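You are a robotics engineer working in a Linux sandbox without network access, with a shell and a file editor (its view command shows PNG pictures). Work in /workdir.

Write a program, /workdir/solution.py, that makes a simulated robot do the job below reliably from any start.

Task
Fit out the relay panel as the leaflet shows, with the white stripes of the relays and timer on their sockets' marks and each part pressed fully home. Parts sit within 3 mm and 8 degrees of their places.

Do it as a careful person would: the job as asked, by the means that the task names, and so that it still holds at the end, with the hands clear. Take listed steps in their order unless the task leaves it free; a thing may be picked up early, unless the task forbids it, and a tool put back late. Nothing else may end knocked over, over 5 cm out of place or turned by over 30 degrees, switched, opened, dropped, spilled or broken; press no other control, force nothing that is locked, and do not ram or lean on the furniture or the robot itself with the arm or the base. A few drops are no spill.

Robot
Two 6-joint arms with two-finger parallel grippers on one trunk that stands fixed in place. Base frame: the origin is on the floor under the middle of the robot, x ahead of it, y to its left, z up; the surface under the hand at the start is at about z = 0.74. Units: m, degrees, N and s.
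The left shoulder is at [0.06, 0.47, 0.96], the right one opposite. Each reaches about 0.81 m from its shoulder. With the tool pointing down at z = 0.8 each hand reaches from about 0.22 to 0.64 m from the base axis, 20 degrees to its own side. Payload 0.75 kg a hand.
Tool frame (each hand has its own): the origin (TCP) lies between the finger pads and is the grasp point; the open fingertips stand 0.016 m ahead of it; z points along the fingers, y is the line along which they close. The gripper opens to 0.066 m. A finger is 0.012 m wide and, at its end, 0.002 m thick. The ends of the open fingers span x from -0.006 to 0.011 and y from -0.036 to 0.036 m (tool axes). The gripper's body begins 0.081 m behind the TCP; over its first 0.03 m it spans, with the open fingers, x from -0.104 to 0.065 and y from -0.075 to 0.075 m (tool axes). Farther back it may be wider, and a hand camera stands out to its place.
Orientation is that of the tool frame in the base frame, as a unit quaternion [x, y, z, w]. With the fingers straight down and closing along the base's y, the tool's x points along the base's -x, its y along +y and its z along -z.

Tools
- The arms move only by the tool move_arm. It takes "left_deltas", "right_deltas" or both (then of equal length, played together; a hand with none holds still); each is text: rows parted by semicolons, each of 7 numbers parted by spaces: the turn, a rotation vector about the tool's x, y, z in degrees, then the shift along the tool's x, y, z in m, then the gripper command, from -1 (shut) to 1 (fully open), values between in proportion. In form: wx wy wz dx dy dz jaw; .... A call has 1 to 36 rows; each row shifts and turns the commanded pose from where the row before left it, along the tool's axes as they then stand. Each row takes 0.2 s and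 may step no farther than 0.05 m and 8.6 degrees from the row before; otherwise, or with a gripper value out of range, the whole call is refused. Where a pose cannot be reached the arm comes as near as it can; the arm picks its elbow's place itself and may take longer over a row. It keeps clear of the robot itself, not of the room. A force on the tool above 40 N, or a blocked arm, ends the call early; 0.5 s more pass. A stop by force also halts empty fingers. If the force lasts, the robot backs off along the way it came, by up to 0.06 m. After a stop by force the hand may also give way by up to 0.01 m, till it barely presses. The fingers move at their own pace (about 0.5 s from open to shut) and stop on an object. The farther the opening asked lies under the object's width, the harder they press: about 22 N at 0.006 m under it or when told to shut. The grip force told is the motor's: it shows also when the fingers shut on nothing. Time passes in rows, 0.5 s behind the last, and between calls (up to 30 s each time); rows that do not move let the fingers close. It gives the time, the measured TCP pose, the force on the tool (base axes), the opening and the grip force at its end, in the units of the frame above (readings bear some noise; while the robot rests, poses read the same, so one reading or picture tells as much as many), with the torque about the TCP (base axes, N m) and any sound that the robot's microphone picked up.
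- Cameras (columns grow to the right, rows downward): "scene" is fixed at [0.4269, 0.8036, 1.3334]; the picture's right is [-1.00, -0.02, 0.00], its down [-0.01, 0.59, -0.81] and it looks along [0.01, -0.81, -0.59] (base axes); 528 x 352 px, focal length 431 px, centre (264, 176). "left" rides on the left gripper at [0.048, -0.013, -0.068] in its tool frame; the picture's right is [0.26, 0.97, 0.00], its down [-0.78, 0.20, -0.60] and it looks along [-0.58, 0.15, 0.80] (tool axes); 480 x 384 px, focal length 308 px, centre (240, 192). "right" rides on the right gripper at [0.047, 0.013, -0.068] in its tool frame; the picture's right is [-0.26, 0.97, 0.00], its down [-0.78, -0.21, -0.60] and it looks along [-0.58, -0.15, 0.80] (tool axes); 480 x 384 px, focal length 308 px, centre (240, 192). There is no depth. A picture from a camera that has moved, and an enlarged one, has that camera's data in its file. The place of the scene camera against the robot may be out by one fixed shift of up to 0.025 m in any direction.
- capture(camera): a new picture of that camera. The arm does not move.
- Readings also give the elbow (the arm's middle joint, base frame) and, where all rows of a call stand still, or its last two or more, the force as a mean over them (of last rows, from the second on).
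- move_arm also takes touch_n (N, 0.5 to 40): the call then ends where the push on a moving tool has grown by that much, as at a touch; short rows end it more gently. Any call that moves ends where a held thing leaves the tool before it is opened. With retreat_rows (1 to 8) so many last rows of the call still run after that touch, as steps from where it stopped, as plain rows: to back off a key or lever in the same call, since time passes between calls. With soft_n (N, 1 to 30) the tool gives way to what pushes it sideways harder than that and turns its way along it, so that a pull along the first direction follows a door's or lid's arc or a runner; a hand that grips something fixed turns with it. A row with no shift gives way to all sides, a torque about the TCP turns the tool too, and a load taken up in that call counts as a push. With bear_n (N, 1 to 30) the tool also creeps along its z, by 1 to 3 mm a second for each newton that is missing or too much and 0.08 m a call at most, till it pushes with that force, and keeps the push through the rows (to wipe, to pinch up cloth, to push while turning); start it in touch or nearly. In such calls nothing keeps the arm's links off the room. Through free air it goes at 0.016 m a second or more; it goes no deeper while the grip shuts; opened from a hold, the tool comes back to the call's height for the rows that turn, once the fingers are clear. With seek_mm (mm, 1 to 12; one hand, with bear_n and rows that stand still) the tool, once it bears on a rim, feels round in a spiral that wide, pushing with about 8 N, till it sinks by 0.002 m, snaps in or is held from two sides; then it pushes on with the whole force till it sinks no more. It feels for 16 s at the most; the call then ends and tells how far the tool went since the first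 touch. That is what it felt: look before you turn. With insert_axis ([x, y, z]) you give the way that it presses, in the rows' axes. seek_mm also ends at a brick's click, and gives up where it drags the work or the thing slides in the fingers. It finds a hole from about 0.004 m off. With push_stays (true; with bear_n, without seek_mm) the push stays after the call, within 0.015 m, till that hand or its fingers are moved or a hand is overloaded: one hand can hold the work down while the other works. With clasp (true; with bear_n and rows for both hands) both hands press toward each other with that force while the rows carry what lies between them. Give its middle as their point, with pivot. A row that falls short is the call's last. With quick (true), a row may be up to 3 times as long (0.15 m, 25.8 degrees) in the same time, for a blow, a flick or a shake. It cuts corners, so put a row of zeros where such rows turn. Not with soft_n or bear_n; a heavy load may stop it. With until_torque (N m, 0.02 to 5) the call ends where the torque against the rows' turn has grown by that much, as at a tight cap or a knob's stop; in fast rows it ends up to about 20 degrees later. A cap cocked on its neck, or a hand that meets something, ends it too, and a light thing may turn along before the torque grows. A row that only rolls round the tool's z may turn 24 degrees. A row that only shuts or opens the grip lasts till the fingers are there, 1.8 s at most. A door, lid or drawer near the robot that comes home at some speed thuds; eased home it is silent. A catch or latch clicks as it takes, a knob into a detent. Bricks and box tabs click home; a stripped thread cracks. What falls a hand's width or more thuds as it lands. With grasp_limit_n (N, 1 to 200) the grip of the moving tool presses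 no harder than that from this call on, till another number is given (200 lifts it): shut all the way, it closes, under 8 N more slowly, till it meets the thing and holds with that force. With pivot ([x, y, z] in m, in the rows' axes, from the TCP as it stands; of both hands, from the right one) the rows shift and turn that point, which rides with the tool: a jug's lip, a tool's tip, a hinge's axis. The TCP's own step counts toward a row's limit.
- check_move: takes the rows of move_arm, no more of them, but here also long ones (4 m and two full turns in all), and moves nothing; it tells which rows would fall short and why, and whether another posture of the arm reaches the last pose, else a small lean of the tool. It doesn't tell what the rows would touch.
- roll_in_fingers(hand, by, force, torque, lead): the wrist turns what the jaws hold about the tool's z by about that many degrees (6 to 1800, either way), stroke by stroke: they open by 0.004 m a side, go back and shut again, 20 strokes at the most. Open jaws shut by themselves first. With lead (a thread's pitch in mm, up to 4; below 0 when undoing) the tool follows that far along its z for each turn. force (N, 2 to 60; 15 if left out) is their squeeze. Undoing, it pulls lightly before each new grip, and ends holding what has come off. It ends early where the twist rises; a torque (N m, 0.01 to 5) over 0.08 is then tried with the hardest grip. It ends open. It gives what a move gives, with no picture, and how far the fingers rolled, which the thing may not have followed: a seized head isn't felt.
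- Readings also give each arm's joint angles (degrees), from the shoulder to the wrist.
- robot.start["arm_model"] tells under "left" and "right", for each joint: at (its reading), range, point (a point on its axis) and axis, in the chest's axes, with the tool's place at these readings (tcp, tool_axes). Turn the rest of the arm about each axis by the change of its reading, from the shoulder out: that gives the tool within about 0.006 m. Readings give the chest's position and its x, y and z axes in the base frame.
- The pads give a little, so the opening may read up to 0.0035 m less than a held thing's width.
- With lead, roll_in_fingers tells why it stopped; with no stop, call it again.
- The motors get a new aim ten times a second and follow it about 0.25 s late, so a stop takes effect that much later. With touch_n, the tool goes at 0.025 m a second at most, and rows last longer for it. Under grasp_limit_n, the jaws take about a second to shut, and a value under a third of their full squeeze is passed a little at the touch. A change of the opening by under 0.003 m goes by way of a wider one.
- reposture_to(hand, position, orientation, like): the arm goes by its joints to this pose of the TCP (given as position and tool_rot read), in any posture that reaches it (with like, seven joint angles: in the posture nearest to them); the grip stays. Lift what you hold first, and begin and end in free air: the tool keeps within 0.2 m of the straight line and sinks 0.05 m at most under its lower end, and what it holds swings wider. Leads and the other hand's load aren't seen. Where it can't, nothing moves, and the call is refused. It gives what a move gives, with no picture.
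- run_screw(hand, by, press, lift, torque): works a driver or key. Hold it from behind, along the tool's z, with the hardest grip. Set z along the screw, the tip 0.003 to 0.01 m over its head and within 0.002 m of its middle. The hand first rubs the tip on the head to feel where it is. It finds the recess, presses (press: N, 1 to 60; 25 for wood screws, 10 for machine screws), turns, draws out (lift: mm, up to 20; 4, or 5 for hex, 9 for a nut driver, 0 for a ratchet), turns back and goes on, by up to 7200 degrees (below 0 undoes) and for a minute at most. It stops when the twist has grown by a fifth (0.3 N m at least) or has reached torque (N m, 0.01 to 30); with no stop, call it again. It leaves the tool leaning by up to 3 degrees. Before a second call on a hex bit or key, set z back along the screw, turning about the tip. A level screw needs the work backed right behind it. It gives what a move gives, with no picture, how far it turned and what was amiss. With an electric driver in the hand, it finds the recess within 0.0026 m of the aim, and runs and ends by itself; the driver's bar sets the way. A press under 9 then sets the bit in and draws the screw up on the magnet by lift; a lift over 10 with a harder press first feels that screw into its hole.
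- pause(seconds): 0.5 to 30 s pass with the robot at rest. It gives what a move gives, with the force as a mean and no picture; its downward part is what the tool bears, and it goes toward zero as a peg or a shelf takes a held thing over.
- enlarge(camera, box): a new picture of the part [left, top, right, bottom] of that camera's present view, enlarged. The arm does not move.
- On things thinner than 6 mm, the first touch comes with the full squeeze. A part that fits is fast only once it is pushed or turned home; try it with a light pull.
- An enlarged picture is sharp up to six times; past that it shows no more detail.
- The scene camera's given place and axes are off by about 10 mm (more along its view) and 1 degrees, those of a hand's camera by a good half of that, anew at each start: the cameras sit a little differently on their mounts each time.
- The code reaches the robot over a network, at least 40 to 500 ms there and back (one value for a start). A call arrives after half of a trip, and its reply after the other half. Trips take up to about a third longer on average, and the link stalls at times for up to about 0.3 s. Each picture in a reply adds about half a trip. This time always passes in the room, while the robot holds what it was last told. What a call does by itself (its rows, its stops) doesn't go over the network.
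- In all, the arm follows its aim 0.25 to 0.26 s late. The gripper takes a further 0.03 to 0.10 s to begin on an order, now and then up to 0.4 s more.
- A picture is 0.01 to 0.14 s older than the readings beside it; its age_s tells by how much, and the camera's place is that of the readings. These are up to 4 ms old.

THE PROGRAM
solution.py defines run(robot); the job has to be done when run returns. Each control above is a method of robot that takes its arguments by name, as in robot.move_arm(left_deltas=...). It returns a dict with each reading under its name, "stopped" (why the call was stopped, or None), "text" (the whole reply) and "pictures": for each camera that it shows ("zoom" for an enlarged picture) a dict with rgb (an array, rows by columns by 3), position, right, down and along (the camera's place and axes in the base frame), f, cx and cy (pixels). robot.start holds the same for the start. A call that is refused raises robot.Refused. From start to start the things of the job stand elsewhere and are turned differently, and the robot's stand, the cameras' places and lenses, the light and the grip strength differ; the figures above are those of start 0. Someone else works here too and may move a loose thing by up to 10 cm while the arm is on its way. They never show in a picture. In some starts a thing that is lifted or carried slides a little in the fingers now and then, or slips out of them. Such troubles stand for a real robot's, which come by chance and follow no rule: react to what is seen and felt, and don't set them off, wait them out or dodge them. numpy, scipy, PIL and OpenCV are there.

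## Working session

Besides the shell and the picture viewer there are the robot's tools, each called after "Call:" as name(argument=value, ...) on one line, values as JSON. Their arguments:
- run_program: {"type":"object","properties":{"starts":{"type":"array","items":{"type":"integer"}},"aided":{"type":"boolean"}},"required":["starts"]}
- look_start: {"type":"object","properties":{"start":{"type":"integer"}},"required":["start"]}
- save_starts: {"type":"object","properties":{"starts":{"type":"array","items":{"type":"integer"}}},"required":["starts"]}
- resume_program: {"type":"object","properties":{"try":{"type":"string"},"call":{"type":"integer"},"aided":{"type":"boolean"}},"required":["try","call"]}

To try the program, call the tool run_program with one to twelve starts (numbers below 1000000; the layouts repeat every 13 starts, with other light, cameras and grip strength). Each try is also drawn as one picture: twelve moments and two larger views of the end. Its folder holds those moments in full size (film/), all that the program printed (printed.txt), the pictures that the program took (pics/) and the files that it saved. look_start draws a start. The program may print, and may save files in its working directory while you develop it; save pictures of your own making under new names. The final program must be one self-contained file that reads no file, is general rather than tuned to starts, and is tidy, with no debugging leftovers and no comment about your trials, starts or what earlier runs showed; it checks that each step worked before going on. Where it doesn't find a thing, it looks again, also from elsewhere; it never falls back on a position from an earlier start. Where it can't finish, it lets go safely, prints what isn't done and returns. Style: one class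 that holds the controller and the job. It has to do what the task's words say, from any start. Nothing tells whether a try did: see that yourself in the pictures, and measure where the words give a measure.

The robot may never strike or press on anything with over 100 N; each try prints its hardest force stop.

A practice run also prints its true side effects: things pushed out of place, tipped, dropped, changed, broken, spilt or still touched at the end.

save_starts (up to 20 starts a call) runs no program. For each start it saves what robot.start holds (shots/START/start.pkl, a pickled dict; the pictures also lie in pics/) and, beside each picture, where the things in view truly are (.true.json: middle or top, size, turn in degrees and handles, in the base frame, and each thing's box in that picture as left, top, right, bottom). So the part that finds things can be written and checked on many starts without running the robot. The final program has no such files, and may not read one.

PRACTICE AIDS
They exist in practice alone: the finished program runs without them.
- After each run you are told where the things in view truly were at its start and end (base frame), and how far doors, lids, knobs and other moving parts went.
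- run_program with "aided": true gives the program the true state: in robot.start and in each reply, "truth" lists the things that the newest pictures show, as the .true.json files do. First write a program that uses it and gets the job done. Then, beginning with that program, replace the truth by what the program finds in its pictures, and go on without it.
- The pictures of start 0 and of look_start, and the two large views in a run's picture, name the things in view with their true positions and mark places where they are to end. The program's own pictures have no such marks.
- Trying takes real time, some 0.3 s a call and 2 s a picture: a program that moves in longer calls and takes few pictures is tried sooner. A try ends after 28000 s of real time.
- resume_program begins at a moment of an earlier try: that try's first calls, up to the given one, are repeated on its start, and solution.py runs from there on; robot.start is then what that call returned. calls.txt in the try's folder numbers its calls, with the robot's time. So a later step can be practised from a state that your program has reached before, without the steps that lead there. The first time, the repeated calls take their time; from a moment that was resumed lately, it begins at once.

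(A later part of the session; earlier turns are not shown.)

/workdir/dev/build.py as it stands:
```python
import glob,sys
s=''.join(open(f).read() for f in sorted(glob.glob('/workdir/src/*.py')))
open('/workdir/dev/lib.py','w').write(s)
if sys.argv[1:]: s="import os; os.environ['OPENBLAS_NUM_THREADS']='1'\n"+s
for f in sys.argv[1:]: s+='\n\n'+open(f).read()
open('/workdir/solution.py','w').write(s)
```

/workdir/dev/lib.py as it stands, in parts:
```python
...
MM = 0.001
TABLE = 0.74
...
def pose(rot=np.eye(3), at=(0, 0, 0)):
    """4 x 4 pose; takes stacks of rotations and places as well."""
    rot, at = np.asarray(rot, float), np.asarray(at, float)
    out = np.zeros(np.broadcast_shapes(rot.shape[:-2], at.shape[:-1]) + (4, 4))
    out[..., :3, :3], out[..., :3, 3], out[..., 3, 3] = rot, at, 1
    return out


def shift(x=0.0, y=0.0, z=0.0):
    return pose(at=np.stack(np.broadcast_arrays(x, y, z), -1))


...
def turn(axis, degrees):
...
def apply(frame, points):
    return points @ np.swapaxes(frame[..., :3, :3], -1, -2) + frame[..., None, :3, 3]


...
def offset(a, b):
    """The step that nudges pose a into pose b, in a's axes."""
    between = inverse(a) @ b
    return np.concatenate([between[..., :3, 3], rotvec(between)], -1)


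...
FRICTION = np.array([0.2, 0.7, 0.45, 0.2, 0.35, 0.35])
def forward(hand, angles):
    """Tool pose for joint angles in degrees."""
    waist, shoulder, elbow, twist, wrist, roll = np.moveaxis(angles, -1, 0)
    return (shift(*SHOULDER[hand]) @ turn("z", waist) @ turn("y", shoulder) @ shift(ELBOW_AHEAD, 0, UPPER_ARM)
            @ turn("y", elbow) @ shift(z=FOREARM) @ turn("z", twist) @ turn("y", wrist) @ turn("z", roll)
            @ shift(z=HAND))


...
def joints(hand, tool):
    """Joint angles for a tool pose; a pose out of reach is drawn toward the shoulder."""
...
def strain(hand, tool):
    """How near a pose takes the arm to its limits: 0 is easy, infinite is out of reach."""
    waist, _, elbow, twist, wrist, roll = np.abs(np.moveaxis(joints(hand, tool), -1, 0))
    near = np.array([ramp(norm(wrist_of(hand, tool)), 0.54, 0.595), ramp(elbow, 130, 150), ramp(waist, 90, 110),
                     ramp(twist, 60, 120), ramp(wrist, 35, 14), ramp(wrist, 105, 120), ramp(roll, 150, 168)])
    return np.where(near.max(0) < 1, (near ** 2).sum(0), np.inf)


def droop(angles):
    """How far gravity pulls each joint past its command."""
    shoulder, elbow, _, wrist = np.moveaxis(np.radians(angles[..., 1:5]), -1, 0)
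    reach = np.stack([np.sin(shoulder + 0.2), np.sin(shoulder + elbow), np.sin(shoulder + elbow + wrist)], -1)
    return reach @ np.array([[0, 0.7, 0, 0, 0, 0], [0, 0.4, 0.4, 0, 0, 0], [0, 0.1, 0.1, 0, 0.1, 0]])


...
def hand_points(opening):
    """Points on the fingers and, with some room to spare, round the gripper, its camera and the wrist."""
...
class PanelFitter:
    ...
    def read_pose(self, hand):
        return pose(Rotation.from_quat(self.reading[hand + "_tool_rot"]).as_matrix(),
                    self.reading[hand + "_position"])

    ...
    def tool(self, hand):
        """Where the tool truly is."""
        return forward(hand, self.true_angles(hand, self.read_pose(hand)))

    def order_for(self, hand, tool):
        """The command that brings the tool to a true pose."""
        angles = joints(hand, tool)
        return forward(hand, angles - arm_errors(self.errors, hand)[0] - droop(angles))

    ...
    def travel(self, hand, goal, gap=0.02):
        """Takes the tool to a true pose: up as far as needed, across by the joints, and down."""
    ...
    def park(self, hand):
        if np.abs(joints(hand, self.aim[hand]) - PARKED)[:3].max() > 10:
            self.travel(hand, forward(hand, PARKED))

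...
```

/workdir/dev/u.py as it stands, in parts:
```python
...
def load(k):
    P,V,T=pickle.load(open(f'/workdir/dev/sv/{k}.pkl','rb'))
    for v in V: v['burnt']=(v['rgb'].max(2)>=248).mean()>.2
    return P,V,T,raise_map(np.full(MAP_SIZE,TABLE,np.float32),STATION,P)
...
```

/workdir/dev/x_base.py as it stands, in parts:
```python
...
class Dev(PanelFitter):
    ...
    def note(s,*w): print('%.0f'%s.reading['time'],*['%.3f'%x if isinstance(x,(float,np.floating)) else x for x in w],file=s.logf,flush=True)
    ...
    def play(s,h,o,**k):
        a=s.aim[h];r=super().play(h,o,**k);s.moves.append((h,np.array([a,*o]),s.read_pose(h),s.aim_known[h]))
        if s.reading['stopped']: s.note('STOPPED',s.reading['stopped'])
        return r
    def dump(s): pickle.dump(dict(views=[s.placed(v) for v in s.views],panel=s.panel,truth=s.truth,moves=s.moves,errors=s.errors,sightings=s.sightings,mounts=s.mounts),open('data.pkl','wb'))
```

```bash
cd /workdir && cat runs/016*/log.txt | sed 's/  */ /g'
```

```text
11 0 [-3.01 -1.56 -4.07] [ 1.77 -1.06 2.2 ] [0.06 0.17 0. ] [-0.15 -0.02 0.82 -0.05 -0.19 -0.1 ]
11 time: 11.1
left_position: [0.2665, 0.468, 1.0946]
left_tool_rot: [-0.002, 0.997, -0.001, 0.084]
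left_wrist_force: [2.5, -0.1, 0.8]
left_ft_torque: [0.04, 0.09, 0.0]
left_opening: 0.066
left_grasp_force: 0.1
left_joint angles: [0.5, -34.8, 0.0, 115.0, 0.0, 90.2, 0.6]
left_elbow: [-0.0621, 0.471, 1.24]
right_position: [0.4411, -0.0911, 0.8869]
right_tool_rot: [0.174, 0.985, 0.005, 0.004]
right_wrist_force: [2.0, 0.5, 2.2]
right_ft_torque: [-0.08, 0.16, 0.0]
right_opening: 0.066
right_grasp_force: 0.0
right_joint angles: [44.8, 40.9, 0.0, 60.9, 0.0, 77.5, 64.8]
right_elbow: [0.2311, -0.3, 1.1476]
right joints allow a turn about the tool's z of: [110.0, -240.0]
chest position: [0.0001, -0.0001, 0.9601]
chest axes: [[1.0, 0.0, 0.0], [0.0, 1.0, 0.0], [0.0, 0.0, 1.0]]
11 ['stopped', 'text', 'time', 'left_position', 'left_tool_rot', 'left_wrist_force', 'left_ft_torque', 'left_opening', 'left_grasp_force', 'left_joint angles', 'left_elbow', 'right_position', 'right_tool_rot', 'right_wrist_force', 'right_ft_torque', 'right_opening', 'right_grasp_force', 'right_joint angles', 'right_elbow', "right joints allow a turn about the tool's z of", 'chest position', 'chest axes', 'truth', 'pictures']
12 A [-3.16 -1.56 -4.47] [ 1.56 -0.14 1.9 ] [0.02 0.13 0.01] [-0.15 -0.03 0.92 -0.05 -0.28 -0.1 ]
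14 A [-3.01 -1.56 -4.77] [ 1.06 -1.06 2.1 ] [0.06 0.14 0. ] [-0.18 0.07 0.79 0.05 -0.19 -0.16]
15 A [-3.16 -1.56 -5.07] [ 0.07 -0.92 2. ] [0.02 0.15 0. ] [-0.16 0.13 0.74 -0.02 -0.1 -0.12]
16 A [-3.3 -1.41 -5.37] [ 0.07 -0.21 1.8 ] [ 0.06 0.11 -0.01] [-0.14 0.11 0.83 -0.02 -0.17 -0.1 ]
18 B [-3.37 -0.92 -5.77] [ 0.57 -0.85 2.4 ] [0.05 0.15 0.02] [-0.09 0.12 0.9 -0.02 -0.25 -0.05]
19 B [-3.65 -0.49 -6.57] [-6.15 -0.64 0.8 ] [ 0.01 -0.05 0.01] [-0.02 0.17 0.96 -0.09 -0.27 0.03]
20 B [-3.58 -0.42 -6.67] [-5.59 -0.21 1.3 ] [ 0.03 -0.08 0.02] [-0.01 0.19 0.94 -0.09 -0.27 0.04]
22 B [-3.16 -0.42 -7.77] [-8.56 -0.49 0.4 ] [ 0.06 -0.19 0. ] [-0.02 0.48 0.63 -0.06 -0.08 0.02]
23 B [-3.01 -0.42 -7.67] [-6.93 -0. -0.4 ] [ 0.04 -0.16 -0.03] [-0.02 0.51 0.55 -0.06 -0.04 0.02]
25 B [-3.01 -0.42 -7.77] [-2.12 -0.28 0.3 ] [ 0.04 -0.04 0.01] [ 0.01 0.46 0.66 -0.15 -0.17 0.08]
26 C [-3.01 -0.28 -7.27] [-8.34 -0. -0.4 ] [ 0.08 -0.04 0. ] [ 0.02 0.57 0.36 -0.12 0.18 0.08]
27 C [-3.01 -0.28 -6.77] [-4.31 -0.21 1.8 ] [ 0.04 0.11 -0.01] [ 0.02 0.55 0.3 -0.13 0.26 0.08]
29 C [-2.45 -0.28 -6.07] [ 0.14 -0.28 1.5 ] [0.03 0.14 0. ] [ 0.03 0.52 0.23 -0.15 0.21 0.09]
30 C [-2.17 -0.28 -5.27] [-1.27 0.42 2.3 ] [0.04 0.15 0. ] [ 0. 0.47 0.16 -0.09 0.23 0.06]
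31 C [-2.17 -0.14 -4.77] [ 1.77 -0.35 2. ] [-0.01 0.16 -0.03] [ 0.02 0.45 0.11 -0.09 0.31 0.07]
32 C [-2.02 -0.28 -4.77] [1.77 0.07 1.2 ] [ 0.04 0.13 -0.01] [ 0.01 0.35 0.28 -0.12 0.07 -0.04]
34 C [-2.38 -0.07 -5.47] [-2.47 0.49 1.1 ] [ 0.03 0.13 -0.03] [ 0.05 0.52 0.12 -0.15 0.33 0.12]
35 C [-1.1 -0.35 -4.67] [ 2.05 -0.21 2.1 ] [0.01 0.16 0.01] [ 0. 0.57 -0.14 -0.12 0.27 0.07]
37 D [-0.33 -0.14 -4.67] [0.92 0.07 1.1 ] [ 0.03 0.16 -0.01] [ 0.03 0.74 -0.46 -0.12 0.42 0.09]
39 D [-0.47 -1.7 -4.37] [1.98 0.42 1.7 ] [ 0.02 0.16 -0.01] [-0.14 0.69 -0.42 -0.11 0.43 -0.08]
41 D [-2.24 -1.77 -3.97] [ 0.78 -0.64 1.9 ] [0.04 0.16 0. ] [-0.15 0.24 0.32 -0.11 0.14 -0.09]
43 D [-1.1 -1.63 -3.37] [ 0. -0.14 1.7 ] [ 0.01 0.15 -0.02] [-0.13 0.49 -0.24 -0.11 0.46 -0.07]
45 D [ 0.17 -1.2 -2.97] [1.34 0.78 1.9 ] [-0. 0.16 0. ] [-0.09 0.78 -0.86 -0.11 0.78 -0.03]
47 D [-0.4 -0.35 -2.37] [ 1.13 -0.28 2.2 ] [-0.01 0.16 -0.04] [ 0.04 0.56 -0.56 -0.21 0.64 0.12]
49 D [-0.61 -0.42 -4.07] [0.71 0.57 2.5 ] [ 0.04 0.16 -0.01] [ 0.03 0.59 -0.29 -0.21 0.34 0.11]
53 E [-2.45 -0.71 -5.17] [1.7 0.57 2.1 ] [-0.02 0.13 -0.02] [-0.03 0.25 0.54 -0.11 -0.09 -0.09]
57 E [-0.75 -0.85 -3.47] [0.57 0.28 1.4 ] [-0.01 0.16 -0.04] [-0.01 0.53 -0.29 -0.21 0.4 0.06]
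61 E [-1.32 -1.7 -4.87] [ 1.77 -0.21 1.9 ] [ 0.04 0.13 -0.01] [-0.14 0.51 0.01 -0.11 0.18 -0.08]
65 E [-0.82 -1.2 -4.17] [ 1.41 -0.57 1.7 ] [-0. 0.17 0. ] [-0.09 0.6 -0.29 -0.11 0.39 -0.03]
68 E [-0.47 -1.84 -4.27] [1.7 0.42 2. ] [-0.02 0.13 0.03] [-0.15 0.69 -0.43 -0.11 0.45 -0.1 ]
72 E [ 0.17 -1.34 -4.07] [ 0.35 -0.21 3. ] [-0.01 0.18 -0.03] [-0.07 0.78 -0.64 -0.21 0.5 0.01]
76 E [ 0.03 -1.34 -4.17] [1.98 0.14 0.9 ] [0.01 0.16 0.01] [-0.07 0.75 -0.56 -0.21 0.45 -0.1 ]
78 F [ 0.1 -1.41 -3.57] [0.71 0.14 2.7 ] [-0.03 0.17 0.03] [-0.07 0.74 -0.66 -0.21 0.56 0. ]
80 F [ 0.38 -1.84 -4.47] [0.92 0.07 1.7 ] [0.01 0.16 0. ] [-0.15 0.91 -0.8 -0.11 0.59 -0.1 ]
82 F [ 0.03 -1.77 -3.17] [1.27 0.57 2.2 ] [0.02 0.18 0. ] [-0.11 0.7 -0.67 -0.21 0.61 -0.03]
84 F [ 0.17 -1.34 -2.67] [ 1.27 -0.28 1.8 ] [ 0.03 0.16 -0.05] [-0.07 0.71 -0.79 -0.21 0.71 0.01]
86 F [ 0.45 -2.76 -2.97] [1.91 0.78 2. ] [-0. 0.14 0.04] [-0.22 0.8 -0.88 -0.21 0.72 -0.14]
87 F [ 0.1 -1.41 -3.97] [ 0.57 -0.14 3.2 ] [0.03 0.14 0.04] [-0.07 0.76 -0.62 -0.21 0.5 0. ]
89 F [ 1.16 -1.2 -4.67] [ 1.2 -0.21 2.4 ] [0.01 0.15 0.01] [-0.05 1.05 -1.02 -0.21 0.61 0.03]
91 G [-1.74 -1.56 -3.77] [ 0.78 -0.21 2.6 ] [0.01 0.13 0.01] [-0.11 0.22 0.33 -0.14 -0. -0.16]
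94 G [-1.32 -1.84 -3.37] [ 1.06 -0.07 2.4 ] [0.01 0.13 0.01] [-0.12 0.38 -0.05 -0.21 0.3 -0.04]
96 G [-1.53 -1.63 -3.57] [1.98 0. 1.7 ] [-0.01 0.14 0.06] [-0.07 0.42 -0.08 -0.28 0.39 -0.09]
98 G [-1.25 1.06 -3.27] [ 1.56 -0.42 2.3 ] [-0.02 0.15 -0.01] [ 0.19 0.4 -0.09 -0.21 0.33 0.16]
100 G [-1.46 0. -3.67] [1.98 0.42 2.3 ] [-0.01 0.14 -0.01] [ 0.08 0.36 0.05 -0.21 0.23 0.04]
102 G [-1.95 -1.06 -3.47] [ 1.91 -0.64 2.2 ] [0.01 0.14 0.04] [-0.04 0.23 0.25 -0.21 0.16 0.04]
105 H [-2.94 0.35 -3.87] [1.34 0.21 2.1 ] [0.01 0.14 0. ] [ 0.11 0.01 0.72 -0.21 -0.1 0.2 ]
108 H [-0.54 -0.92 -3.17] [ 0.99 -0.57 2.3 ] [0.01 0.14 0.01] [-0.02 0.56 -0.42 -0.21 0.49 -0.06]
111 H [-0.33 -1.13 -3.27] [ 1.06 -0.21 2.2 ] [0.01 0.17 0.01] [-0.04 0.62 -0.5 -0.21 0.52 0.03]
114 H [-1.1 -1.2 -3.17] [ 1.34 -0.35 2.9 ] [-0. 0.13 0.01] [-0.03 0.5 -0.31 -0.28 0.54 0.06]
117 H [-1.81 -1.34 -3.87] [ 1.7 -0.71 2. ] [-0. 0.17 -0.02] [-0.07 0.29 0.22 -0.21 0.13 0.01]
120 H [-1.25 -1.48 -3.87] [1.2 0.21 2.1 ] [-0.01 0.13 0.01] [-0.08 0.42 -0.03 -0.21 0.24 -0. ]
```

```bash
cd /workdir/dev; cat > t_tmp.py <<'E'
from u import *
import re
X=[];Y=[]
for k in (59,55,62):
    d=pickle.load(open(f'/workdir/runs/015_start{k}/data.pkl','rb'))
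    L=[l for l in open(f'/workdir/runs/015_start{k}/log.txt') if '   z ' in l]
    M=[m for m in d['moves'] if len(m[1])==4 and np.allclose(m[1][1],m[1][3]) and not np.allclose(m[1][0],m[1][1]) and m[1][1][2,3]<m[1][0][2,3]]
    print(len(L),len(M));zp=-99
    for l,m in zip(L,M):
        z=float(l.split()[2]);F=np.array(re.findall(r'\[([^\]]*)\]',l)[1].split(),float);h=m[0];q=joints(h,m[2]);dq=q-joints(h,m[1][-1])
        J=np.array([(forward(h,q+e*.01)[:3,3]-forward(h,q)[:3,3])/np.radians(.01) for e in np.eye(6)])
        if z>zp: X.append([]);Y.append([])
        zp=z;X[-1].append(J@F);Y[-1].append(np.radians(dq))
X=np.vstack([x-np.mean(x,0) for x in X]);Y=np.vstack([x-np.mean(x,0) for x in Y])
print((X*X).sum(0)/(X*Y).sum(0),[np.corrcoef(X[:,i],Y[:,i])[0,1] for i in range(5)],X.std(0))
E
python3 t_tmp.py; cd ..; for k in 55 62; do grep -E "MOVE|  z |truth|lowered|tilt" runs/015_start$k/log.txt | sed 's/  */ /g' | awk '!/ z /||/heard/||NR%4==0' | cut -c1-110; done; tail -12 runs/015_start60/log.txt | cut -c1-150
```

```text
67 67
53 54
38 39
[369.48 355.82 440.27  72.93 136.63    nan] [np.float64(0.5174802280979932), np.float64(0.9117388872829633), np.float64(0.6463435800796007), np.float64(0.8321603704435601), np.float64(0.8305642430528214)] [0.38 4.   1.27 0.22 1.12 0.  ]
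189 ==== MOVE fuse green 0.300 left [0.39 0.12 0.75]
241 tilt 7.348
243 z 12.1 [-1.36 -0.58 13.6 0.72 0.24 -0.09] [ 0.3 -1.6 2.1] []
248 z 2.1 [-0.75 0.79 7.62 0.73 0.24 -0.23] [-1.4 -1. 7.6] []
253 z -7.9 [-0.96 0.36 0.32 0.51 0.22 -0.03] [-5.5 2.3 13.2] ['heard: snap']
258 z -17.9 [-2.74 0.59 -3.24 0.51 0.45 -0.02] [-11.1 6.8 23. ] []
263 z -27.9 [-4.71 0.89 -6.91 0.74 0.67 -0.02] [-18.7 13. 29.2] []
263 truth pressed (array([-41., 102., 29.]), -90.0, 2)
267 truth (array([-41., 102., 30.]), -90.0, 2) [-42.44 101.13 29.8 ]
267 ==== MOVE cover grey 1.087 left [ 0.3 -0.13 0.76]
350 tilt 30.108
355 z 13.5 [-0.91 0.94 15.1 0.45 -0.06 -0. ] [-0.5 -2. 1.3] []
360 z 3.5 [-0.79 0.91 4.89 0.44 -0.06 -0.14] [ 0.7 -1.9 1.4] []
362 z -1.5 [-0.41 0.66 0.91 0.34 -0.05 -0.13] [-4.4 1.1 5.2] ['heard: snap']
365 z -6.5 [-0.6 0.71 0.68 0.23 0.18 -0.1 ] [-12.3 6.1 16.8] []
370 z -16.5 [-1.29 0.52 0.03 0.22 0.67 0.26] [-2.4 -0.5 1.8] []
370 truth pressed (array([-42., 102., 36.]), -90.0, 0)
374 truth (array([-42., 102., 36.]), -90.0, 0) [-42.68 101.13 34.96]
374 ==== MOVE plug red 0.863 left [0.54 0.21 0.76]
444 tilt 32.099
449 z 9.8 [-3.03 2.31 18.46 0.33 0.61 0. ] [-4. 3.7 4.3] []
454 z -0.2 [-6.31 5.36 18.04 1.21 1.03 0.28] [-2.1 3. 11.4] []
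459 z -10.2 [-8.72 8.51 17.53 1.89 1.45 0.56] [-5.3 5. 17.3] []
464 z -20.2 [-12.03 6.3 2.29 1.76 1.54 0.72] [ 2.8 -1.2 11.9] []
467 truth pressed (array([ -6., -43., 30.]), 90.0, 1)
472 truth (array([-17., -38., 32.]), 90.0, 90) [-17.94 -36.53 29.11]
472 ==== MOVE plug yellow 8.077 left [0.66 0.13 0.76]
508 tilt 41.013
512 lowered [-4.01 1.14 56.58 0.33 0.24 -0.18]
515 truth (array([-220., -82., 19.]), -1.0, 0) [-218.58 -80.52 18.75]
515 ==== MOVE relay blue 5.214 left [0.39 0.28 0.76]
190 ==== MOVE fuse green 0.469 right [ 0.61 -0.38 0.75]
271 tilt 8.897
273 z 12.1 [ 0.53 -2.29 14.34 -0.29 0.44 0.12] [1.9 2.3 2.4] []
278 z 2.1 [-3.26 -1.23 8.86 -0.76 0.73 -1.03] [ 0.5 -1.1 4.7] []
283 z -7.9 [-3.68 -1.02 4.25 -0.64 0.72 -0.69] [-1.8 -6.5 11.6] ['heard: snap']
288 z -17.9 [-5.25 -1.14 1.44 -1. 0.96 -0.8 ] [ -7.3 -12. 20.6] []
292 z -27.9 [-6.5 -1.15 -1.27 -1.11 1.19 -0.91] [-6.4 -9.9 28.9] []
292 truth pressed (array([-41., 102., 29.]), -90.0, 2)
297 truth (array([-41., 102., 30.]), -90.0, 1) [-42.69 99.96 28.27]
297 ==== MOVE cover grey 0.900 right [ 0.35 -0.08 0.76]
350 tilt 21.344
355 z 13.5 [-0.72 -1.85 15.44 -0.37 0.27 -0.03] [3.1 5.7 1.9] []
360 z 3.5 [-0.77 -2.43 6.86 -0.35 0.28 0.06] [1.9 5.7 2.1] []
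364 z -4.0 [-0.7 -1.85 0.16 -0.11 0.42 -0. ] [-4. -4.5 6.9] ['heard: snap']
365 z -6.5 [-0.7 -1.85 0.16 -0.1 0.42 0.11] [-3.8 -3.8 8.3] []
370 z -16.5 [-1.33 -1.94 -0.34 -0. 0.76 -0.03] [ -9.7 -10.3 18.6] []
374 z -26.5 [-1.29 -2.04 -0.64 0.06 1. -0.39] [0.7 2.7 3.4] []
374 truth pressed (array([-42., 102., 36.]), 90.0, 0)
379 truth (array([-42., 102., 36.]), 90.0, 0) [-42.96 100.31 33.98]
379 ==== MOVE plug red 6.173 left [0.61 0.14 0.76]
410 tilt 34.092
412 lowered [ 0.49 1.42 35.32 -0.08 0.17 -0.38]
415 truth (array([-123., 30., 6.]), -81.0, 90) [-159.89 49.45 18.75]
415 ==== MOVE plug red 0.000 right [ 0.32 -0.04 0.76]
208 grey timer 0.875 [-0.3  -0.28  0.72]
208 blue topped relay 0.913 [-0.65 -0.23 -0.22]
208 orange relay 0.850 [-0.39 -0.31 -0.6 ]
208 blue topped relay 0.953 [ 0.81  0.04 -1.5 ]
208 ==== MOVE fuse green 0.300 left [0.37 0.21 0.75]
216 close 29 -0.008 [0.16 0.18 1.  ] [-0.29  5.43  0.15  1.   -0.08 -3.05]
218 settle [ 0.3  -1.07  4.23] [ 0.09 -0.07 -0.11]
221 settle [-1.21  1.09 -1.76] [-0.02  0.07 -0.06]
223 settle [-0.37  0.22  0.34] [-0.03  0.05 -0.08]
225 at grasp [ 1.7  -0.91  1.08] [-1.39 -1.32 -1.1   0.28 -0.06  0.12] [-0.3, 0.3, 2.0]
226 shut 0.000 0.014 [-1.94 -1.   -1.03  0.2  -0.3   0.14] 20.900
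228 held 30 0.103 [0.12 0.17] [ 0.09 -0.01  1.4   0.32 -3.87 -2.32] 0.000/workdir/dev/t_tmp.py:15: RuntimeWarning: invalid value encountered in divide
  print((X*X).sum(0)/(X*Y).sum(0),[np.corrcoef(X[:,i],Y[:,i])[0,1] for i in range(5)],X.std(0))
```

```bash
cd /workdir; tail -32 runs/015_start55/log.txt | sed 's/  */ /g'| cut -c1-420; grep -A22 "^379 ==== " runs/015_start62/log.txt | sed 's/  */ /g'| cut -c1-420; grep STOPPED runs/015_start*/log.txt
```

```text
507 settle [-1.35 -2.91 48.92] [-0.21 -0.22 0.74]
508 settle [-1.34 -3.1 49.05] [-0.17 -0.11 0.63]
508 tilt 41.013
512 lowered [-4.01 1.14 56.58 0.33 0.24 -0.18]
515 truth (array([-220., -82., 19.]), -1.0, 0) [-218.58 -80.52 18.75]
515 ==== MOVE relay blue 5.214 left [0.39 0.28 0.76]
515 Traceback (most recent call last):
 File "solution.py", line 1541, in run
 if not s.take(m): break
 ~~~~~~^^^
 File "solution.py", line 1393, in take
 self.hover(hand, move["tool"])
 ~~~~~~~~~~^^^^^^^^^^^^^^^^^^^^
 File "solution.py", line 1385, in hover
 self.travel(hand, shift(z=max(0.018 - room, 0)) @ above)
 ~~~~~~~~~~~^^^^^^^^^^^^^^^^^^^^^^^^^^^^^^^^^^^^^^^^^^^^^
 File "solution.py", line 1263, in travel
 return self.play(hand, list(paced(self.order_for(hand, path), 0.04)) + [self.order_for(hand, goal)] * 2)
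 ~~~~~~~~~^^^^^^^^^^^^^^^^^^^^^^^^^^^^^^^^^^^^^^^^^^^^^^^^^^^^^^^^^^^^^^^^^^^^^^^^^^^^^^^^^^^^^^^^
 File "solution.py", line 1505, in play
 a=s.aim[h];r=super().play(h,o,**k);s.moves.append((h,np.array([a,*o]),s.read_pose(h),s.aim_known[h]))
 ~~~~~~~~~~~~^^^^^^^^^
 File "solution.py", line 1220, in play
 self.reading = self.robot.move_arm(**{hand + "_deltas": text}, **options)
 ~~~~~~~~~~~~~~~~~~~^^^^^^^^^^^^^^^^^^^^^^^^^^^^^^^^^^^^^^^
 ~~~~~~~~~~~~^^
Refused: row 1 steps farther than a row can; nothing moved

379 ==== MOVE plug red 6.173 left [0.61 0.14 0.76]
393 close 45 1.326 [1.04 0.83 1. ] [-0.14 0.07 0.67 -0.12 -0.21 0.14]
396 settle [-1.12 -0.37 6.22] [-0.22 0.29 0.19]
398 settle [-0.02 -0.42 -0.4 ] [-0.29 0.29 0.42]
400 at grasp [ 0.97 0.41 -1.17] [ 0.26 -0.38 1.51 -0.25 0.3 0.22] [-5.4, 3.5, 1.5]
401 shut 0.012 0.013 [ 0.51 -0.48 1.87 -0.17 0.29 0.36] 33.000
403 held 46 0.699 [0.91 0.86] [ 0.65 0.18 1.56 0.19 -4.01 0.64] 0.012
403 dest 5.842 False
408 settle [-3.22 1.79 27.12] [-0.4 0.07 0.34]
409 settle [-3.22 1.65 27.21] [-0.54 0.07 0.41]
410 settle [-3.12 1.55 27.21] [-0.54 0.07 0.41]
410 tilt 34.092
412 lowered [ 0.49 1.42 35.32 -0.08 0.17 -0.38]
415 truth (array([-123., 30., 6.]), -81.0, 90) [-159.89 49.45 18.75]
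415 ==== MOVE plug red 0.000 right [ 0.32 -0.04 0.76]
415 Traceback (most recent call last):
 File "solution.py", line 1540, in run
 h=m['hand'];s.park('left' if h=='right' else 'right')
 ~~~~~~^^^^^^^^^^^^^^^^^^^^^^^^^^^^^^^^^^^
 File "solution.py", line 1286, in park
 self.travel(hand, forward(hand, PARKED))
 ~~~~~~~~~~~^^^^^^^^^^^^^^^^^^^^^^^^^^^^^
 File "solution.py", line 1263, in travel
runs/015_start55/log.txt:370 STOPPED stopped in row 3 (left hand): the force on the tool passed its limit at 40 N (the readings are from after the stop); the commanded pose is now the measured one
runs/015_start59/log.txt:528 STOPPED stopped in row 7 (right hand): the force on the tool changed by as much as was asked; the commanded pose now lies on the row's line, as far along as the tool got
runs/015_start62/log.txt:374 STOPPED stopped in row 3 (right hand): the force on the tool passed its limit at 40 N (the readings are from after the stop); the commanded pose is now the measured one
```

```bash
cd /workdir; tail -22 runs/015_start62/calls.txt | cut -c1-200; cat > dev/x_tmp.py <<'E'
def run(robot):
    s=Dev(robot);h='left';s.park('right');s.ground[:]=TABLE+.075
    s.travel(h,shift(.36,.1,.95)@turn('y',180));o=s.aim[h];rng=np.random.default_rng(0);out=[];n=0
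    while len(out)<260:
        g=shift(rng.uniform(.2,.36),rng.uniform(-.15,.3),rng.uniform(.76,.84) if rng.random()<.7 else rng.uniform(.84,1.1))@turn('z',rng.uniform(-100,30))@turn('y',180-rng.uniform(0,55))@turn('z',rng.choice([0,180,90,-90]))
        if strain(h,g)>3 or apply(g,hand_points(.066))[:,0].min()>.24: continue
        st=offset(o,g);r=robot.check_move(left_deltas=' '.join('%.5f'%x for x in np.r_[np.degrees(st[3:]),st[:3],1]));out.append((g,r['text']))
    s.note(list(r))
    pickle.dump(out,open('data.pkl','wb'))
    g=shift(.3,-.02,.82)@turn('y',130);s.ground[:]=TABLE;s.travel(h,g);s.note(s.reading['stopped'],s.reading['text'][:700],g[:3,3])
E
python3 dev/build.py dev/x_base.py dev/x_tmp.py
```

```text
184 375.6 s move_arm
185 377.3 s move_arm
186 378.9 s move_arm
187 379.0 s enlarge
188 380.2 s reposture_to
189 386.9 s move_arm
190 393.3 s move_arm
191 393.4 s enlarge
192 395.7 s move_arm
193 397.9 s move_arm
194 399.8 s move_arm
195 401.1 s move_arm
196 402.8 s move_arm
197 402.8 s capture
198 406.6 s move_arm
199 408.0 s move_arm
200 408.8 s move_arm
201 409.6 s move_arm
202 412.0 s move_arm
203 413.4 s move_arm
204 415.0 s move_arm
205 415.1 s enlarge
```

Call:
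run_program(starts=[63], aided=true)

```text
start 63: the program ran to its end; ended at 67 s after 265 calls; force stops 0; side effects: none; picture: runs/017_start63/film.png
truly, at the start (base frame, m): blue topped relay middle [0.476, 0.066, 0.772], turned 147.0 degrees; orange relay middle [0.544, 0.375, 0.756], turned 64.0 degrees; blue topped relay middle [0.35, 0.154, 0.772], turned -117.0 degrees; grey timer middle [0.652, 0.376, 0.756], turned -16.0 degrees; green fuse middle [0.539, -0.128, 0.747], turned 89.0 degrees; green fuse middle [0.407, -0.166, 0.747], turned 35.0 degrees; red fuse middle [0.587, -0.295, 0.747], turned 16.0 degrees; clear fuse cover middle [0.446, -0.26, 0.758], turned 11.0 degrees; clear fuse cover middle [0.637, -0.187, 0.758], turned -86.0 degrees; clear fuse cover middle [0.454, -0.384, 0.758], turned -91.0 degrees; red link plug middle [0.436, 0.3, 0.759], turned 126.0 degrees; yellow link plug middle [0.654, -0.14, 0.759], turned 74.0 degrees; blue link plug middle [0.722, 0.298, 0.759], turned -64.0 degrees; black link plug middle [0.481, -0.007, 0.759], turned -111.0 degrees
truly, at the end (base frame, m): blue topped relay middle [0.476, 0.066, 0.772], turned 147.0 degrees; blue topped relay middle [0.35, 0.154, 0.772], turned -117.0 degrees; grey timer middle [0.652, 0.376, 0.756], turned -16.0 degrees; green fuse middle [0.539, -0.128, 0.747], turned 89.0 degrees; green fuse middle [0.407, -0.166, 0.747], turned 35.0 degrees; red fuse middle [0.587, -0.295, 0.747], turned 16.0 degrees; clear fuse cover middle [0.446, -0.26, 0.758], turned 11.0 degrees; clear fuse cover middle [0.637, -0.187, 0.758], turned -86.0 degrees; clear fuse cover middle [0.454, -0.384, 0.758], turned -91.0 degrees; red link plug middle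 [0.436, 0.3, 0.759], turned 126.0 degrees; yellow link plug middle [0.654, -0.14, 0.759], turned 74.0 degrees; blue link plug middle [0.722, 0.298, 0.759], turned -64.0 degrees; grey arc cover middle [0.55, -0.57, 0.83], turned -90.0 degrees; red armature middle [0.55, -0.57, 0.812], turned -90.0 degrees; white coil retainer middle [0.55, -0.57, 0.79], turned -90.0 degrees; new blue coil middle [0.535, -0.41, 0.753], turned -82.0 degrees
```

```bash
cd /workdir && cat runs/017*/log.txt | sed 's/  */ /g'; cd dev; cat > t_tmp.py <<'E'
from u import *
import re,collections
D=pickle.load(open(glob.glob('/workdir/runs/017*/data.pkl')[0],'rb'))
for k,n in collections.Counter(re.sub(r'-?[\d.]+','#',t) for g,t in D).most_common(8): print(n,k[:400])
E
python3 t_tmp.py
```

```text
8 ['stopped', 'text', 'left hand would fall short', 'truth', 'pictures']
67 None time: 66.8
left_position: [0.3, -0.0213, 0.8256]
left_tool_rot: [-0.005, 0.906, -0.005, 0.423]
left_wrist_force: [0.7, -1.5, 1.3]
left_mean force: [0.02, -1.95, 1.98]
left_ft_torque: [0.05, 0.0, 0.14]
left_opening: 0.066
left_grasp_force: 0.1
left_joint angles: [79.9, 45.1, 0.0, 80.6, -59.6, 60.8, 114.7]
left_elbow: [0.1049, 0.219, 1.1291]
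right_position: [0.267, -0.4698, 1.0948]
right_tool_rot: [0.002, 0.996, 0.001, 0.087]
right_wrist_force: [0.5, 0.5, -0.3]
right_mean force: [0.1, 0.36, 0.03]
right_ft_torque: [0.01, 0.0, -0.04]
right_opening: 0.066
right_grasp_force: 0.1
right_joint angles: [0.0, -35.0, 0.0, 115.1, 0.1, 89.9, 0.2]
right_elbow: [-0.0628, -0.47, 1.2401]
left joints allow a t [ 0.3 -0.02 0.82]
174 every row is in reach
30 left hand would fall short: row # (row #: joint # at its end (# is at the shoulder); short by # m and # degrees; another posture of the arm reaches the last pose)
18 left hand would fall short: row # (row #: the arm would meet the robot's body; short by # m and # degrees; no clear posture reaches the last pose from here; it does with the tool turned by [#, #, #] degrees about the base axes)
17 left hand would fall short: row # (row #: the arm would meet the robot's body; short by # m and # degrees; no clear posture reaches the last pose from here)
10 left hand would fall short: row # (row #: joint # at its end (# is at the shoulder); short by # m and # degrees; no clear posture reaches the last pose from here; it does with the tool turned by [#, #, #] degrees about the base axes)
7 left hand would fall short: row # (row #: joint # at its end (# is at the shoulder); short by # m and # degrees; no clear posture reaches the last pose from here)
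2 left hand would fall short: row # (row #: the arm can't take that pose from this posture; short by # m and # degrees; another posture of the arm reaches the last pose)
1 left hand would fall short: row # (row #: the arm would meet the robot's body; short by # m and # degrees; another posture of the arm reaches the last pose)
```

```bash
cd /workdir/dev; cat > t_tmp.py <<'E'
from u import *
D=pickle.load(open(glob.glob('/workdir/runs/017*/data.pkl')[0],'rb'))
ok=np.array([g for g,t in D if 'every row' in t]);bad=np.array([g for g,t in D if "robot's body" in t and 'no clear' in t])
hp=hand_points(.066);A=apply(ok,hp);B=apply(bad,hp)
res=[]
for x in np.arange(.1,.26,.005):
  for z in np.arange(.78,1.0,.005):
    f=lambda P:((P[...,0]<x)&(P[...,2]<z)).any(1)
    res.append((f(A).sum()+(~f(B)).sum(),f(A).sum(),(~f(B)).sum(),x,z))
print(np.array(sorted(res)[:5])*[1,1,1,1000,1000]);print(np.array(sorted(r for r in res if r[2]==0)[:4])*[1,1,1,1000,1000])
P=A.reshape(-1,3)
for z in np.arange(.74,1.2,.02):
    m=(P[:,2]>z)&(P[:,2]<z+.02);print('%.2f %.3f'%(z,P[m,0].min()),end='; ')
E
python3 t_tmp.py
```

```text
[[  5.   4.   1. 180. 825.]
 [  6.   1.   5. 185. 810.]
 [  6.   1.   5. 185. 815.]
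 [  6.   2.   4. 165. 830.]
 [  6.   4.   2. 160. 840.]]
[[  6.   6.   0. 185. 825.]
 [  7.   7.   0. 180. 830.]
 [  9.   9.   0. 165. 845.]
 [ 10.  10.   0. 185. 830.]]
0.74 0.189; 0.76 0.200; 0.78 0.190; 0.80 0.163; 0.82 0.084; 0.84 0.097; 0.86 0.109; 0.88 0.101; 0.90 0.107; 0.92 0.087; 0.94 0.060; 0.96 0.072; 0.98 0.052; 1.00 0.058; 1.02 0.036; 1.04 0.043; 1.06 0.017; 1.08 0.035; 1.10 0.053; 1.12 0.067; 1.14 0.082; 1.16 0.098; 1.18 0.113; 
```

```bash
cd /workdir
cat > dev/x_tmp.py <<'E'
def run(robot):
    s=Dev(robot);h='right';s.park('left');s.ground[:]=TABLE+.075;out={}
    G=[shift(.44,-.09,.88)@turn('y',180)@turn('z',20),shift(.56,-.05,.9)@turn('y',145)@turn('z',180),shift(.42,-.3,.88)@turn('y',175)@turn('z',90)]
    if strain(h,G[1])>5: G[1]=G[1]@turn('z',180)
    for g0 in G:
      for name,kp,ki,rows in(('C',0,.7,2),('C',1.5,.4,2),('J',2,.3,2),('J',4,.3,2),('J',2,.3,5)):
        s.travel(h,shift(0,.02,.04)@g0,0);s.travel(h,g0,0);I=np.zeros(6);E=[];A=turn('z',joints(h,g0)[0])[:3,:3];g=g0
        for k in range(14):
            T=s.tool(h);E.append((T[:3,3]-g[:3,3])@A*1e3);gp=g;g=shift(z=-.0015*max(k-6,0))@g0
            if name=='C':
                e=gp[:3,3]-T[:3,3];I[:3]+=ki*e;o=s.order_for(h,pose(at=I[:3]+A@np.clip(kp*e@A,[-.002,-.001,-.002],[.002,.001,.002]))@g)
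            else:
                e=joints(h,gp)-joints(h,T);I+=ki*np.clip(e,-.25,.25);q=joints(h,g);o=forward(h,q-droop(q)+I+np.clip(kp*(q-joints(h,T)),-.8*FRICTION,.8*FRICTION))
            s.play(h,[o]*rows)
        out.setdefault((name,kp,ki,rows),[]).append(E)
    pickle.dump(out,open('data.pkl','wb'))
E
python3 dev/build.py dev/x_base.py dev/x_tmp.py
```

```text
(no output)
```

Call:
run_program(starts=[59,63], aided=true)

```text
start 59: the program ran to its end; ended at 328 s after 244 calls; force stops 0; side effects: none; picture: runs/018_start59/film.png
truly, at the start (base frame, m): blue topped relay middle [0.63, 0.146, 0.772], turned 98.0 degrees; orange relay middle [0.619, -0.057, 0.772], turned 84.0 degrees; blue topped relay middle [0.632, 0.073, 0.772], turned 16.0 degrees; grey timer middle [0.547, -0.06, 0.77], turned -160.0 degrees; green fuse middle [0.353, -0.236, 0.747], turned -3.0 degrees; green fuse middle [0.459, -0.538, 0.747], turned 13.0 degrees; red fuse middle [0.624, -0.114, 0.747], turned 53.0 degrees; clear fuse cover middle [0.302, -0.468, 0.758], turned 80.0 degrees; clear fuse cover middle [0.53, -0.51, 0.758], turned 143.0 degrees; clear fuse cover middle [0.615, -0.354, 0.758], turned -166.0 degrees; red link plug middle [0.347, -0.069, 0.759], turned -86.0 degrees; yellow link plug middle [0.539, -0.372, 0.759], turned -26.0 degrees; blue link plug middle [0.309, 0.071, 0.759], turned -177.0 degrees; black link plug middle [0.492, 0.127, 0.759], turned 67.0 degrees
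truly, at the end (base frame, m): blue topped relay middle [0.63, 0.146, 0.772], turned 98.0 degrees; orange relay middle [0.619, -0.057, 0.772], turned 84.0 degrees; blue topped relay middle [0.632, 0.073, 0.772], turned 16.0 degrees; grey timer middle [0.547, -0.06, 0.77], turned -160.0 degrees; green fuse middle [0.353, -0.236, 0.747], turned -3.0 degrees; green fuse middle [0.459, -0.538, 0.747], turned 13.0 degrees; red fuse middle [0.624, -0.114, 0.747], turned 53.0 degrees; clear fuse cover middle [0.302, -0.468, 0.758], turned 80.0 degrees; clear fuse cover middle [0.53, -0.51, 0.758], turned 143.0 degrees; clear fuse cover middle [0.615, -0.354, 0.758], turned -166.0 degrees; red link plug middle [0.347, -0.069, 0.759], turned -86.0 degrees; yellow link plug middle [0.539, -0.372, 0.759], turned -26.0 degrees; blue link plug middle [0.309, 0.071, 0.759], turned -177.0 degrees; black link plug middle [0.492, 0.127, 0.759], turned 67.0 degrees; new blue coil middle [0.435, -0.61, 0.753], turned -82.0 degrees; leaflet middle [0.791, -0.212, 0.873], turned -98.0 degrees

start 63: the program ran to its end; ended at 345 s after 244 calls; force stops 0; side effects: none; picture: runs/018_start63/film.png
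truly, at the start (base frame, m): blue topped relay middle [0.476, 0.066, 0.772], turned 147.0 degrees; orange relay middle [0.544, 0.375, 0.756], turned 64.0 degrees; blue topped relay middle [0.35, 0.154, 0.772], turned -117.0 degrees; grey timer middle [0.652, 0.376, 0.756], turned -16.0 degrees; green fuse middle [0.539, -0.128, 0.747], turned 89.0 degrees; green fuse middle [0.407, -0.166, 0.747], turned 35.0 degrees; red fuse middle [0.587, -0.295, 0.747], turned 16.0 degrees; clear fuse cover middle [0.446, -0.26, 0.758], turned 11.0 degrees; clear fuse cover middle [0.637, -0.187, 0.758], turned -86.0 degrees; clear fuse cover middle [0.454, -0.384, 0.758], turned -91.0 degrees; red link plug middle [0.436, 0.3, 0.759], turned 126.0 degrees; yellow link plug middle [0.654, -0.14, 0.759], turned 74.0 degrees; blue link plug middle [0.722, 0.298, 0.759], turned -64.0 degrees; black link plug middle [0.481, -0.007, 0.759], turned -111.0 degrees
truly, at the end (base frame, m): blue topped relay middle [0.476, 0.066, 0.772], turned 147.0 degrees; orange relay middle [0.544, 0.375, 0.756], turned 64.0 degrees; blue topped relay middle [0.35, 0.154, 0.772], turned -117.0 degrees; grey timer middle [0.652, 0.376, 0.756], turned -16.0 degrees; green fuse middle [0.407, -0.166, 0.747], turned 35.0 degrees; red fuse middle [0.587, -0.295, 0.747], turned 16.0 degrees; clear fuse cover middle [0.446, -0.26, 0.758], turned 11.0 degrees; clear fuse cover middle [0.637, -0.187, 0.758], turned -86.0 degrees; clear fuse cover middle [0.454, -0.384, 0.758], turned -91.0 degrees; red link plug middle [0.436, 0.3, 0.759], turned 126.0 degrees; yellow link plug middle [0.654, -0.14, 0.759], turned 74.0 degrees; blue link plug middle [0.722, 0.298, 0.759], turned -64.0 degrees; black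 link plug middle [0.481, -0.007, 0.759], turned -111.0 degrees; new blue coil middle [0.535, -0.41, 0.753], turned -82.0 degrees; grey arc cover middle [0.55, -0.57, 0.83], turned -90.0 degrees; red armature middle [0.55, -0.57, 0.812], turned -90.0 degrees
```

```bash
cd /workdir/dev; cat > t_tmp.py <<'E'
from u import *
np.set_printoptions(precision=1)
D=[pickle.load(open(f,'rb')) for f in sorted(glob.glob('/workdir/runs/018*/data.pkl'))]
for k in D[0]:
    E=np.array(sum((d[k] for d in D),[]));print(k);print(np.sqrt((E**2).mean(0)).T)
print(np.array(D[0]['J',2,.3,2]).transpose(0,2,1))
E
python3 t_tmp.py
```

```text
('C', 0, 0.7, 2)
[[ 2.1  1.7  0.4  0.5  0.6  0.8  0.9  0.5  0.6  0.6  0.6  0.7  0.8  1.4]
 [ 1.7  0.4  0.3  0.3  0.3  0.2  0.1  0.3  0.3  0.3  0.3  0.3  0.2  0.3]
 [10.6  5.6  1.1  1.4  1.5  2.6  1.8  1.1  0.9  1.5  1.9  2.2  1.5  1. ]]
('C', 1.5, 0.4, 2)
[[ 1.7  0.4  1.   1.2  1.6  0.8  1.6  1.5  2.1  2.3  1.1  1.7  2.1  1.7]
 [ 2.3  0.5  0.4  0.4  0.4  0.4  0.2  0.2  0.3  0.2  0.2  0.3  0.2  0.2]
 [10.6  3.4  3.4  3.7  4.9  3.5  4.2  6.1  5.   9.3  3.   6.4  5.2  6.2]]
('J', 2, 0.3, 2)
[[ 1.6  1.3  0.7  0.6  0.8  0.8  0.6  0.4  0.6  0.5  0.6  0.8  0.4  1.1]
 [ 1.7  0.6  0.6  0.6  0.4  0.6  0.5  0.3  0.3  0.2  0.2  0.6  0.2  0.2]
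 [10.5  5.9  4.6  3.9  3.7  2.9  1.9  1.3  0.7  1.1  1.8  1.5  2.2  2.4]]
('J', 4, 0.3, 2)
[[ 1.4  1.3  0.9  0.7  0.6  0.9  0.7  0.3  0.5  0.5  0.9  0.6  0.8  0.9]
 [ 1.8  1.   0.4  0.3  0.4  0.4  0.3  0.4  0.4  0.4  0.4  0.4  0.3  0.4]
 [10.3  6.5  4.3  3.8  3.3  3.3  2.6  2.1  1.5  1.   1.7  1.3  1.7  2.6]]
('J', 2, 0.3, 5)
[[ 1.7  1.3  0.7  0.5  0.6  0.7  0.4  0.7  0.7  0.7  0.7  0.8  0.7  0.7]
 [ 1.7  1.1  0.4  0.4  0.3  0.2  0.3  0.4  0.3  0.3  0.3  0.3  0.3  0.2]
 [10.4  5.6  3.6  3.6  2.8  2.1  0.9  1.4  2.2  2.6  1.2  1.7  1.7  1.8]]
[[[ -0.8  -0.1  -0.2  -0.8  -0.8  -0.4  -1.3  -0.4  -0.3  -0.3   0.1   0.2   0.2   1.3]
  [  2.    0.4   0.4   0.4   0.    0.1   0.2   0.1   0.1   0.1   0.   -0.1  -0.1   0.1]
  [-10.5  -5.   -4.9  -4.5  -4.2  -1.9  -1.4   0.8   0.    1.4   1.5   1.2   2.4   1.7]]

 [[ -1.3  -2.2  -0.4  -0.2  -1.4  -1.2  -0.1  -0.2  -0.3  -0.6   0.8   0.6  -0.1   1.7]
  [  2.6   0.3  -0.6   0.4  -0.9   0.1  -0.1   0.2   0.6   0.2  -0.1  -0.4   0.    0.2]
  [-14.1  -8.8  -2.8  -4.6  -4.4  -4.5  -2.   -1.7  -1.4   0.5   2.1   2.    3.    4.1]]

 [[  2.2  -1.4  -1.1  -0.    0.4   0.7  -0.4   0.    0.    1.   -0.1  -1.2   0.6   0.6]
  [  0.8  -0.9  -0.5   0.6  -0.2  -0.4  -0.   -0.1  -0.4  -0.   -0.2  -0.1   0.3   0.3]
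  [  1.6  -1.6  -1.1  -0.5  -0.4  -0.5  -0.7  -0.5   0.5  -0.6  -1.1   0.4  -0.5   0.9]]]
```

```bash
cd /workdir; cat > dev/x_tmp.py <<'E'
def run(robot):
    s=Dev(robot);h='right';s.park('left');s.ground[:]=TABLE+.075
    g=shift(.44,-.09,.88)@turn('y',180)@turn('z',20);A=turn('z',joints(h,g)[0])[:3,:3]
    def rep(t):
        T=s.read_pose(h);s.note(t,(T[:3,3]-s.aim[h][:3,3])@A*1e3,np.array(s.reading[h+'_wrist_force'])@A,(joints(h,T)-joints(h,s.aim[h]))[[1,2,4]],np.round((s.moves[-1][1][-8:,2,3]-s.aim[h][2,3])*1e3))
    for k in range(2):
        s.travel(h,shift(0,.02,.04)@g,0);rep('up');s.travel(h,g,0);rep('down')
    o=s.aim[h];up=lambda z:shift(z=z*MM)@o
    for v in (2,4,6,10,15,20,30):
        s.play(h,[up(20),up(40),up(60),up(60)]);s.play(h,[up(z) for z in np.arange(60-v,-.1,-v)]+[o]);rep('v%d'%v)
    for v in (2,4,10,20):
        s.play(h,[up(-20),up(-40),up(-40)]);s.play(h,[up(-z) for z in np.arange(40-v,-.1,-v)]+[o]);rep('u%d'%v)
    for k in range(4): s.reading=robot.pause(seconds=5);rep('pause')
    z=0
    for d in (-2,-2,-2,-4,-4,-8,-8,2,2,2,4,4,8,8): z+=d;s.play(h,[up(z)]*2);rep('step%d'%d)
E
python3 dev/build.py dev/x_base.py dev/x_tmp.py
```

```text
(no output)
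```

Call:
run_program(starts=[59], aided=true)

```text
start 59: the program ran to its end; ended at 98 s after 47 calls; force stops 0; side effects: none; picture: runs/019_start59/film.png
truly, at the start (base frame, m): blue topped relay middle [0.63, 0.146, 0.772], turned 98.0 degrees; orange relay middle [0.619, -0.057, 0.772], turned 84.0 degrees; blue topped relay middle [0.632, 0.073, 0.772], turned 16.0 degrees; grey timer middle [0.547, -0.06, 0.77], turned -160.0 degrees; green fuse middle [0.353, -0.236, 0.747], turned -3.0 degrees; green fuse middle [0.459, -0.538, 0.747], turned 13.0 degrees; red fuse middle [0.624, -0.114, 0.747], turned 53.0 degrees; clear fuse cover middle [0.302, -0.468, 0.758], turned 80.0 degrees; clear fuse cover middle [0.53, -0.51, 0.758], turned 143.0 degrees; clear fuse cover middle [0.615, -0.354, 0.758], turned -166.0 degrees; red link plug middle [0.347, -0.069, 0.759], turned -86.0 degrees; yellow link plug middle [0.539, -0.372, 0.759], turned -26.0 degrees; blue link plug middle [0.309, 0.071, 0.759], turned -177.0 degrees; black link plug middle [0.492, 0.127, 0.759], turned 67.0 degrees
truly, at the end (base frame, m): blue topped relay middle [0.63, 0.146, 0.772], turned 98.0 degrees; orange relay middle [0.619, -0.057, 0.772], turned 84.0 degrees; blue topped relay middle [0.632, 0.073, 0.772], turned 16.0 degrees; grey timer middle [0.547, -0.06, 0.77], turned -160.0 degrees; green fuse middle [0.353, -0.236, 0.747], turned -3.0 degrees; green fuse middle [0.459, -0.538, 0.747], turned 13.0 degrees; red fuse middle [0.624, -0.114, 0.747], turned 53.0 degrees; clear fuse cover middle [0.302, -0.468, 0.758], turned 80.0 degrees; clear fuse cover middle [0.53, -0.51, 0.758], turned 143.0 degrees; clear fuse cover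 middle [0.615, -0.354, 0.758], turned -166.0 degrees; red link plug middle [0.347, -0.069, 0.759], turned -86.0 degrees; yellow link plug middle [0.539, -0.372, 0.759], turned -26.0 degrees; blue link plug middle [0.309, 0.071, 0.759], turned -177.0 degrees; black link plug middle [0.492, 0.127, 0.759], turned 67.0 degrees; leaflet middle [0.791, -0.212, 0.873], turned -98.0 degrees; blue work shirt middle [0.467, 0.373, 0.784], its own corners (two of the hem, then the upper outer ends) [[0.373, 0.365, 0.744], [0.477, 0.392, 0.742], [0.386, 0.244, 0.752], [0.398, 0.432, 0.741]], the middle of its top edge [0.577, 0.341, 0.744], 12% lying open
```

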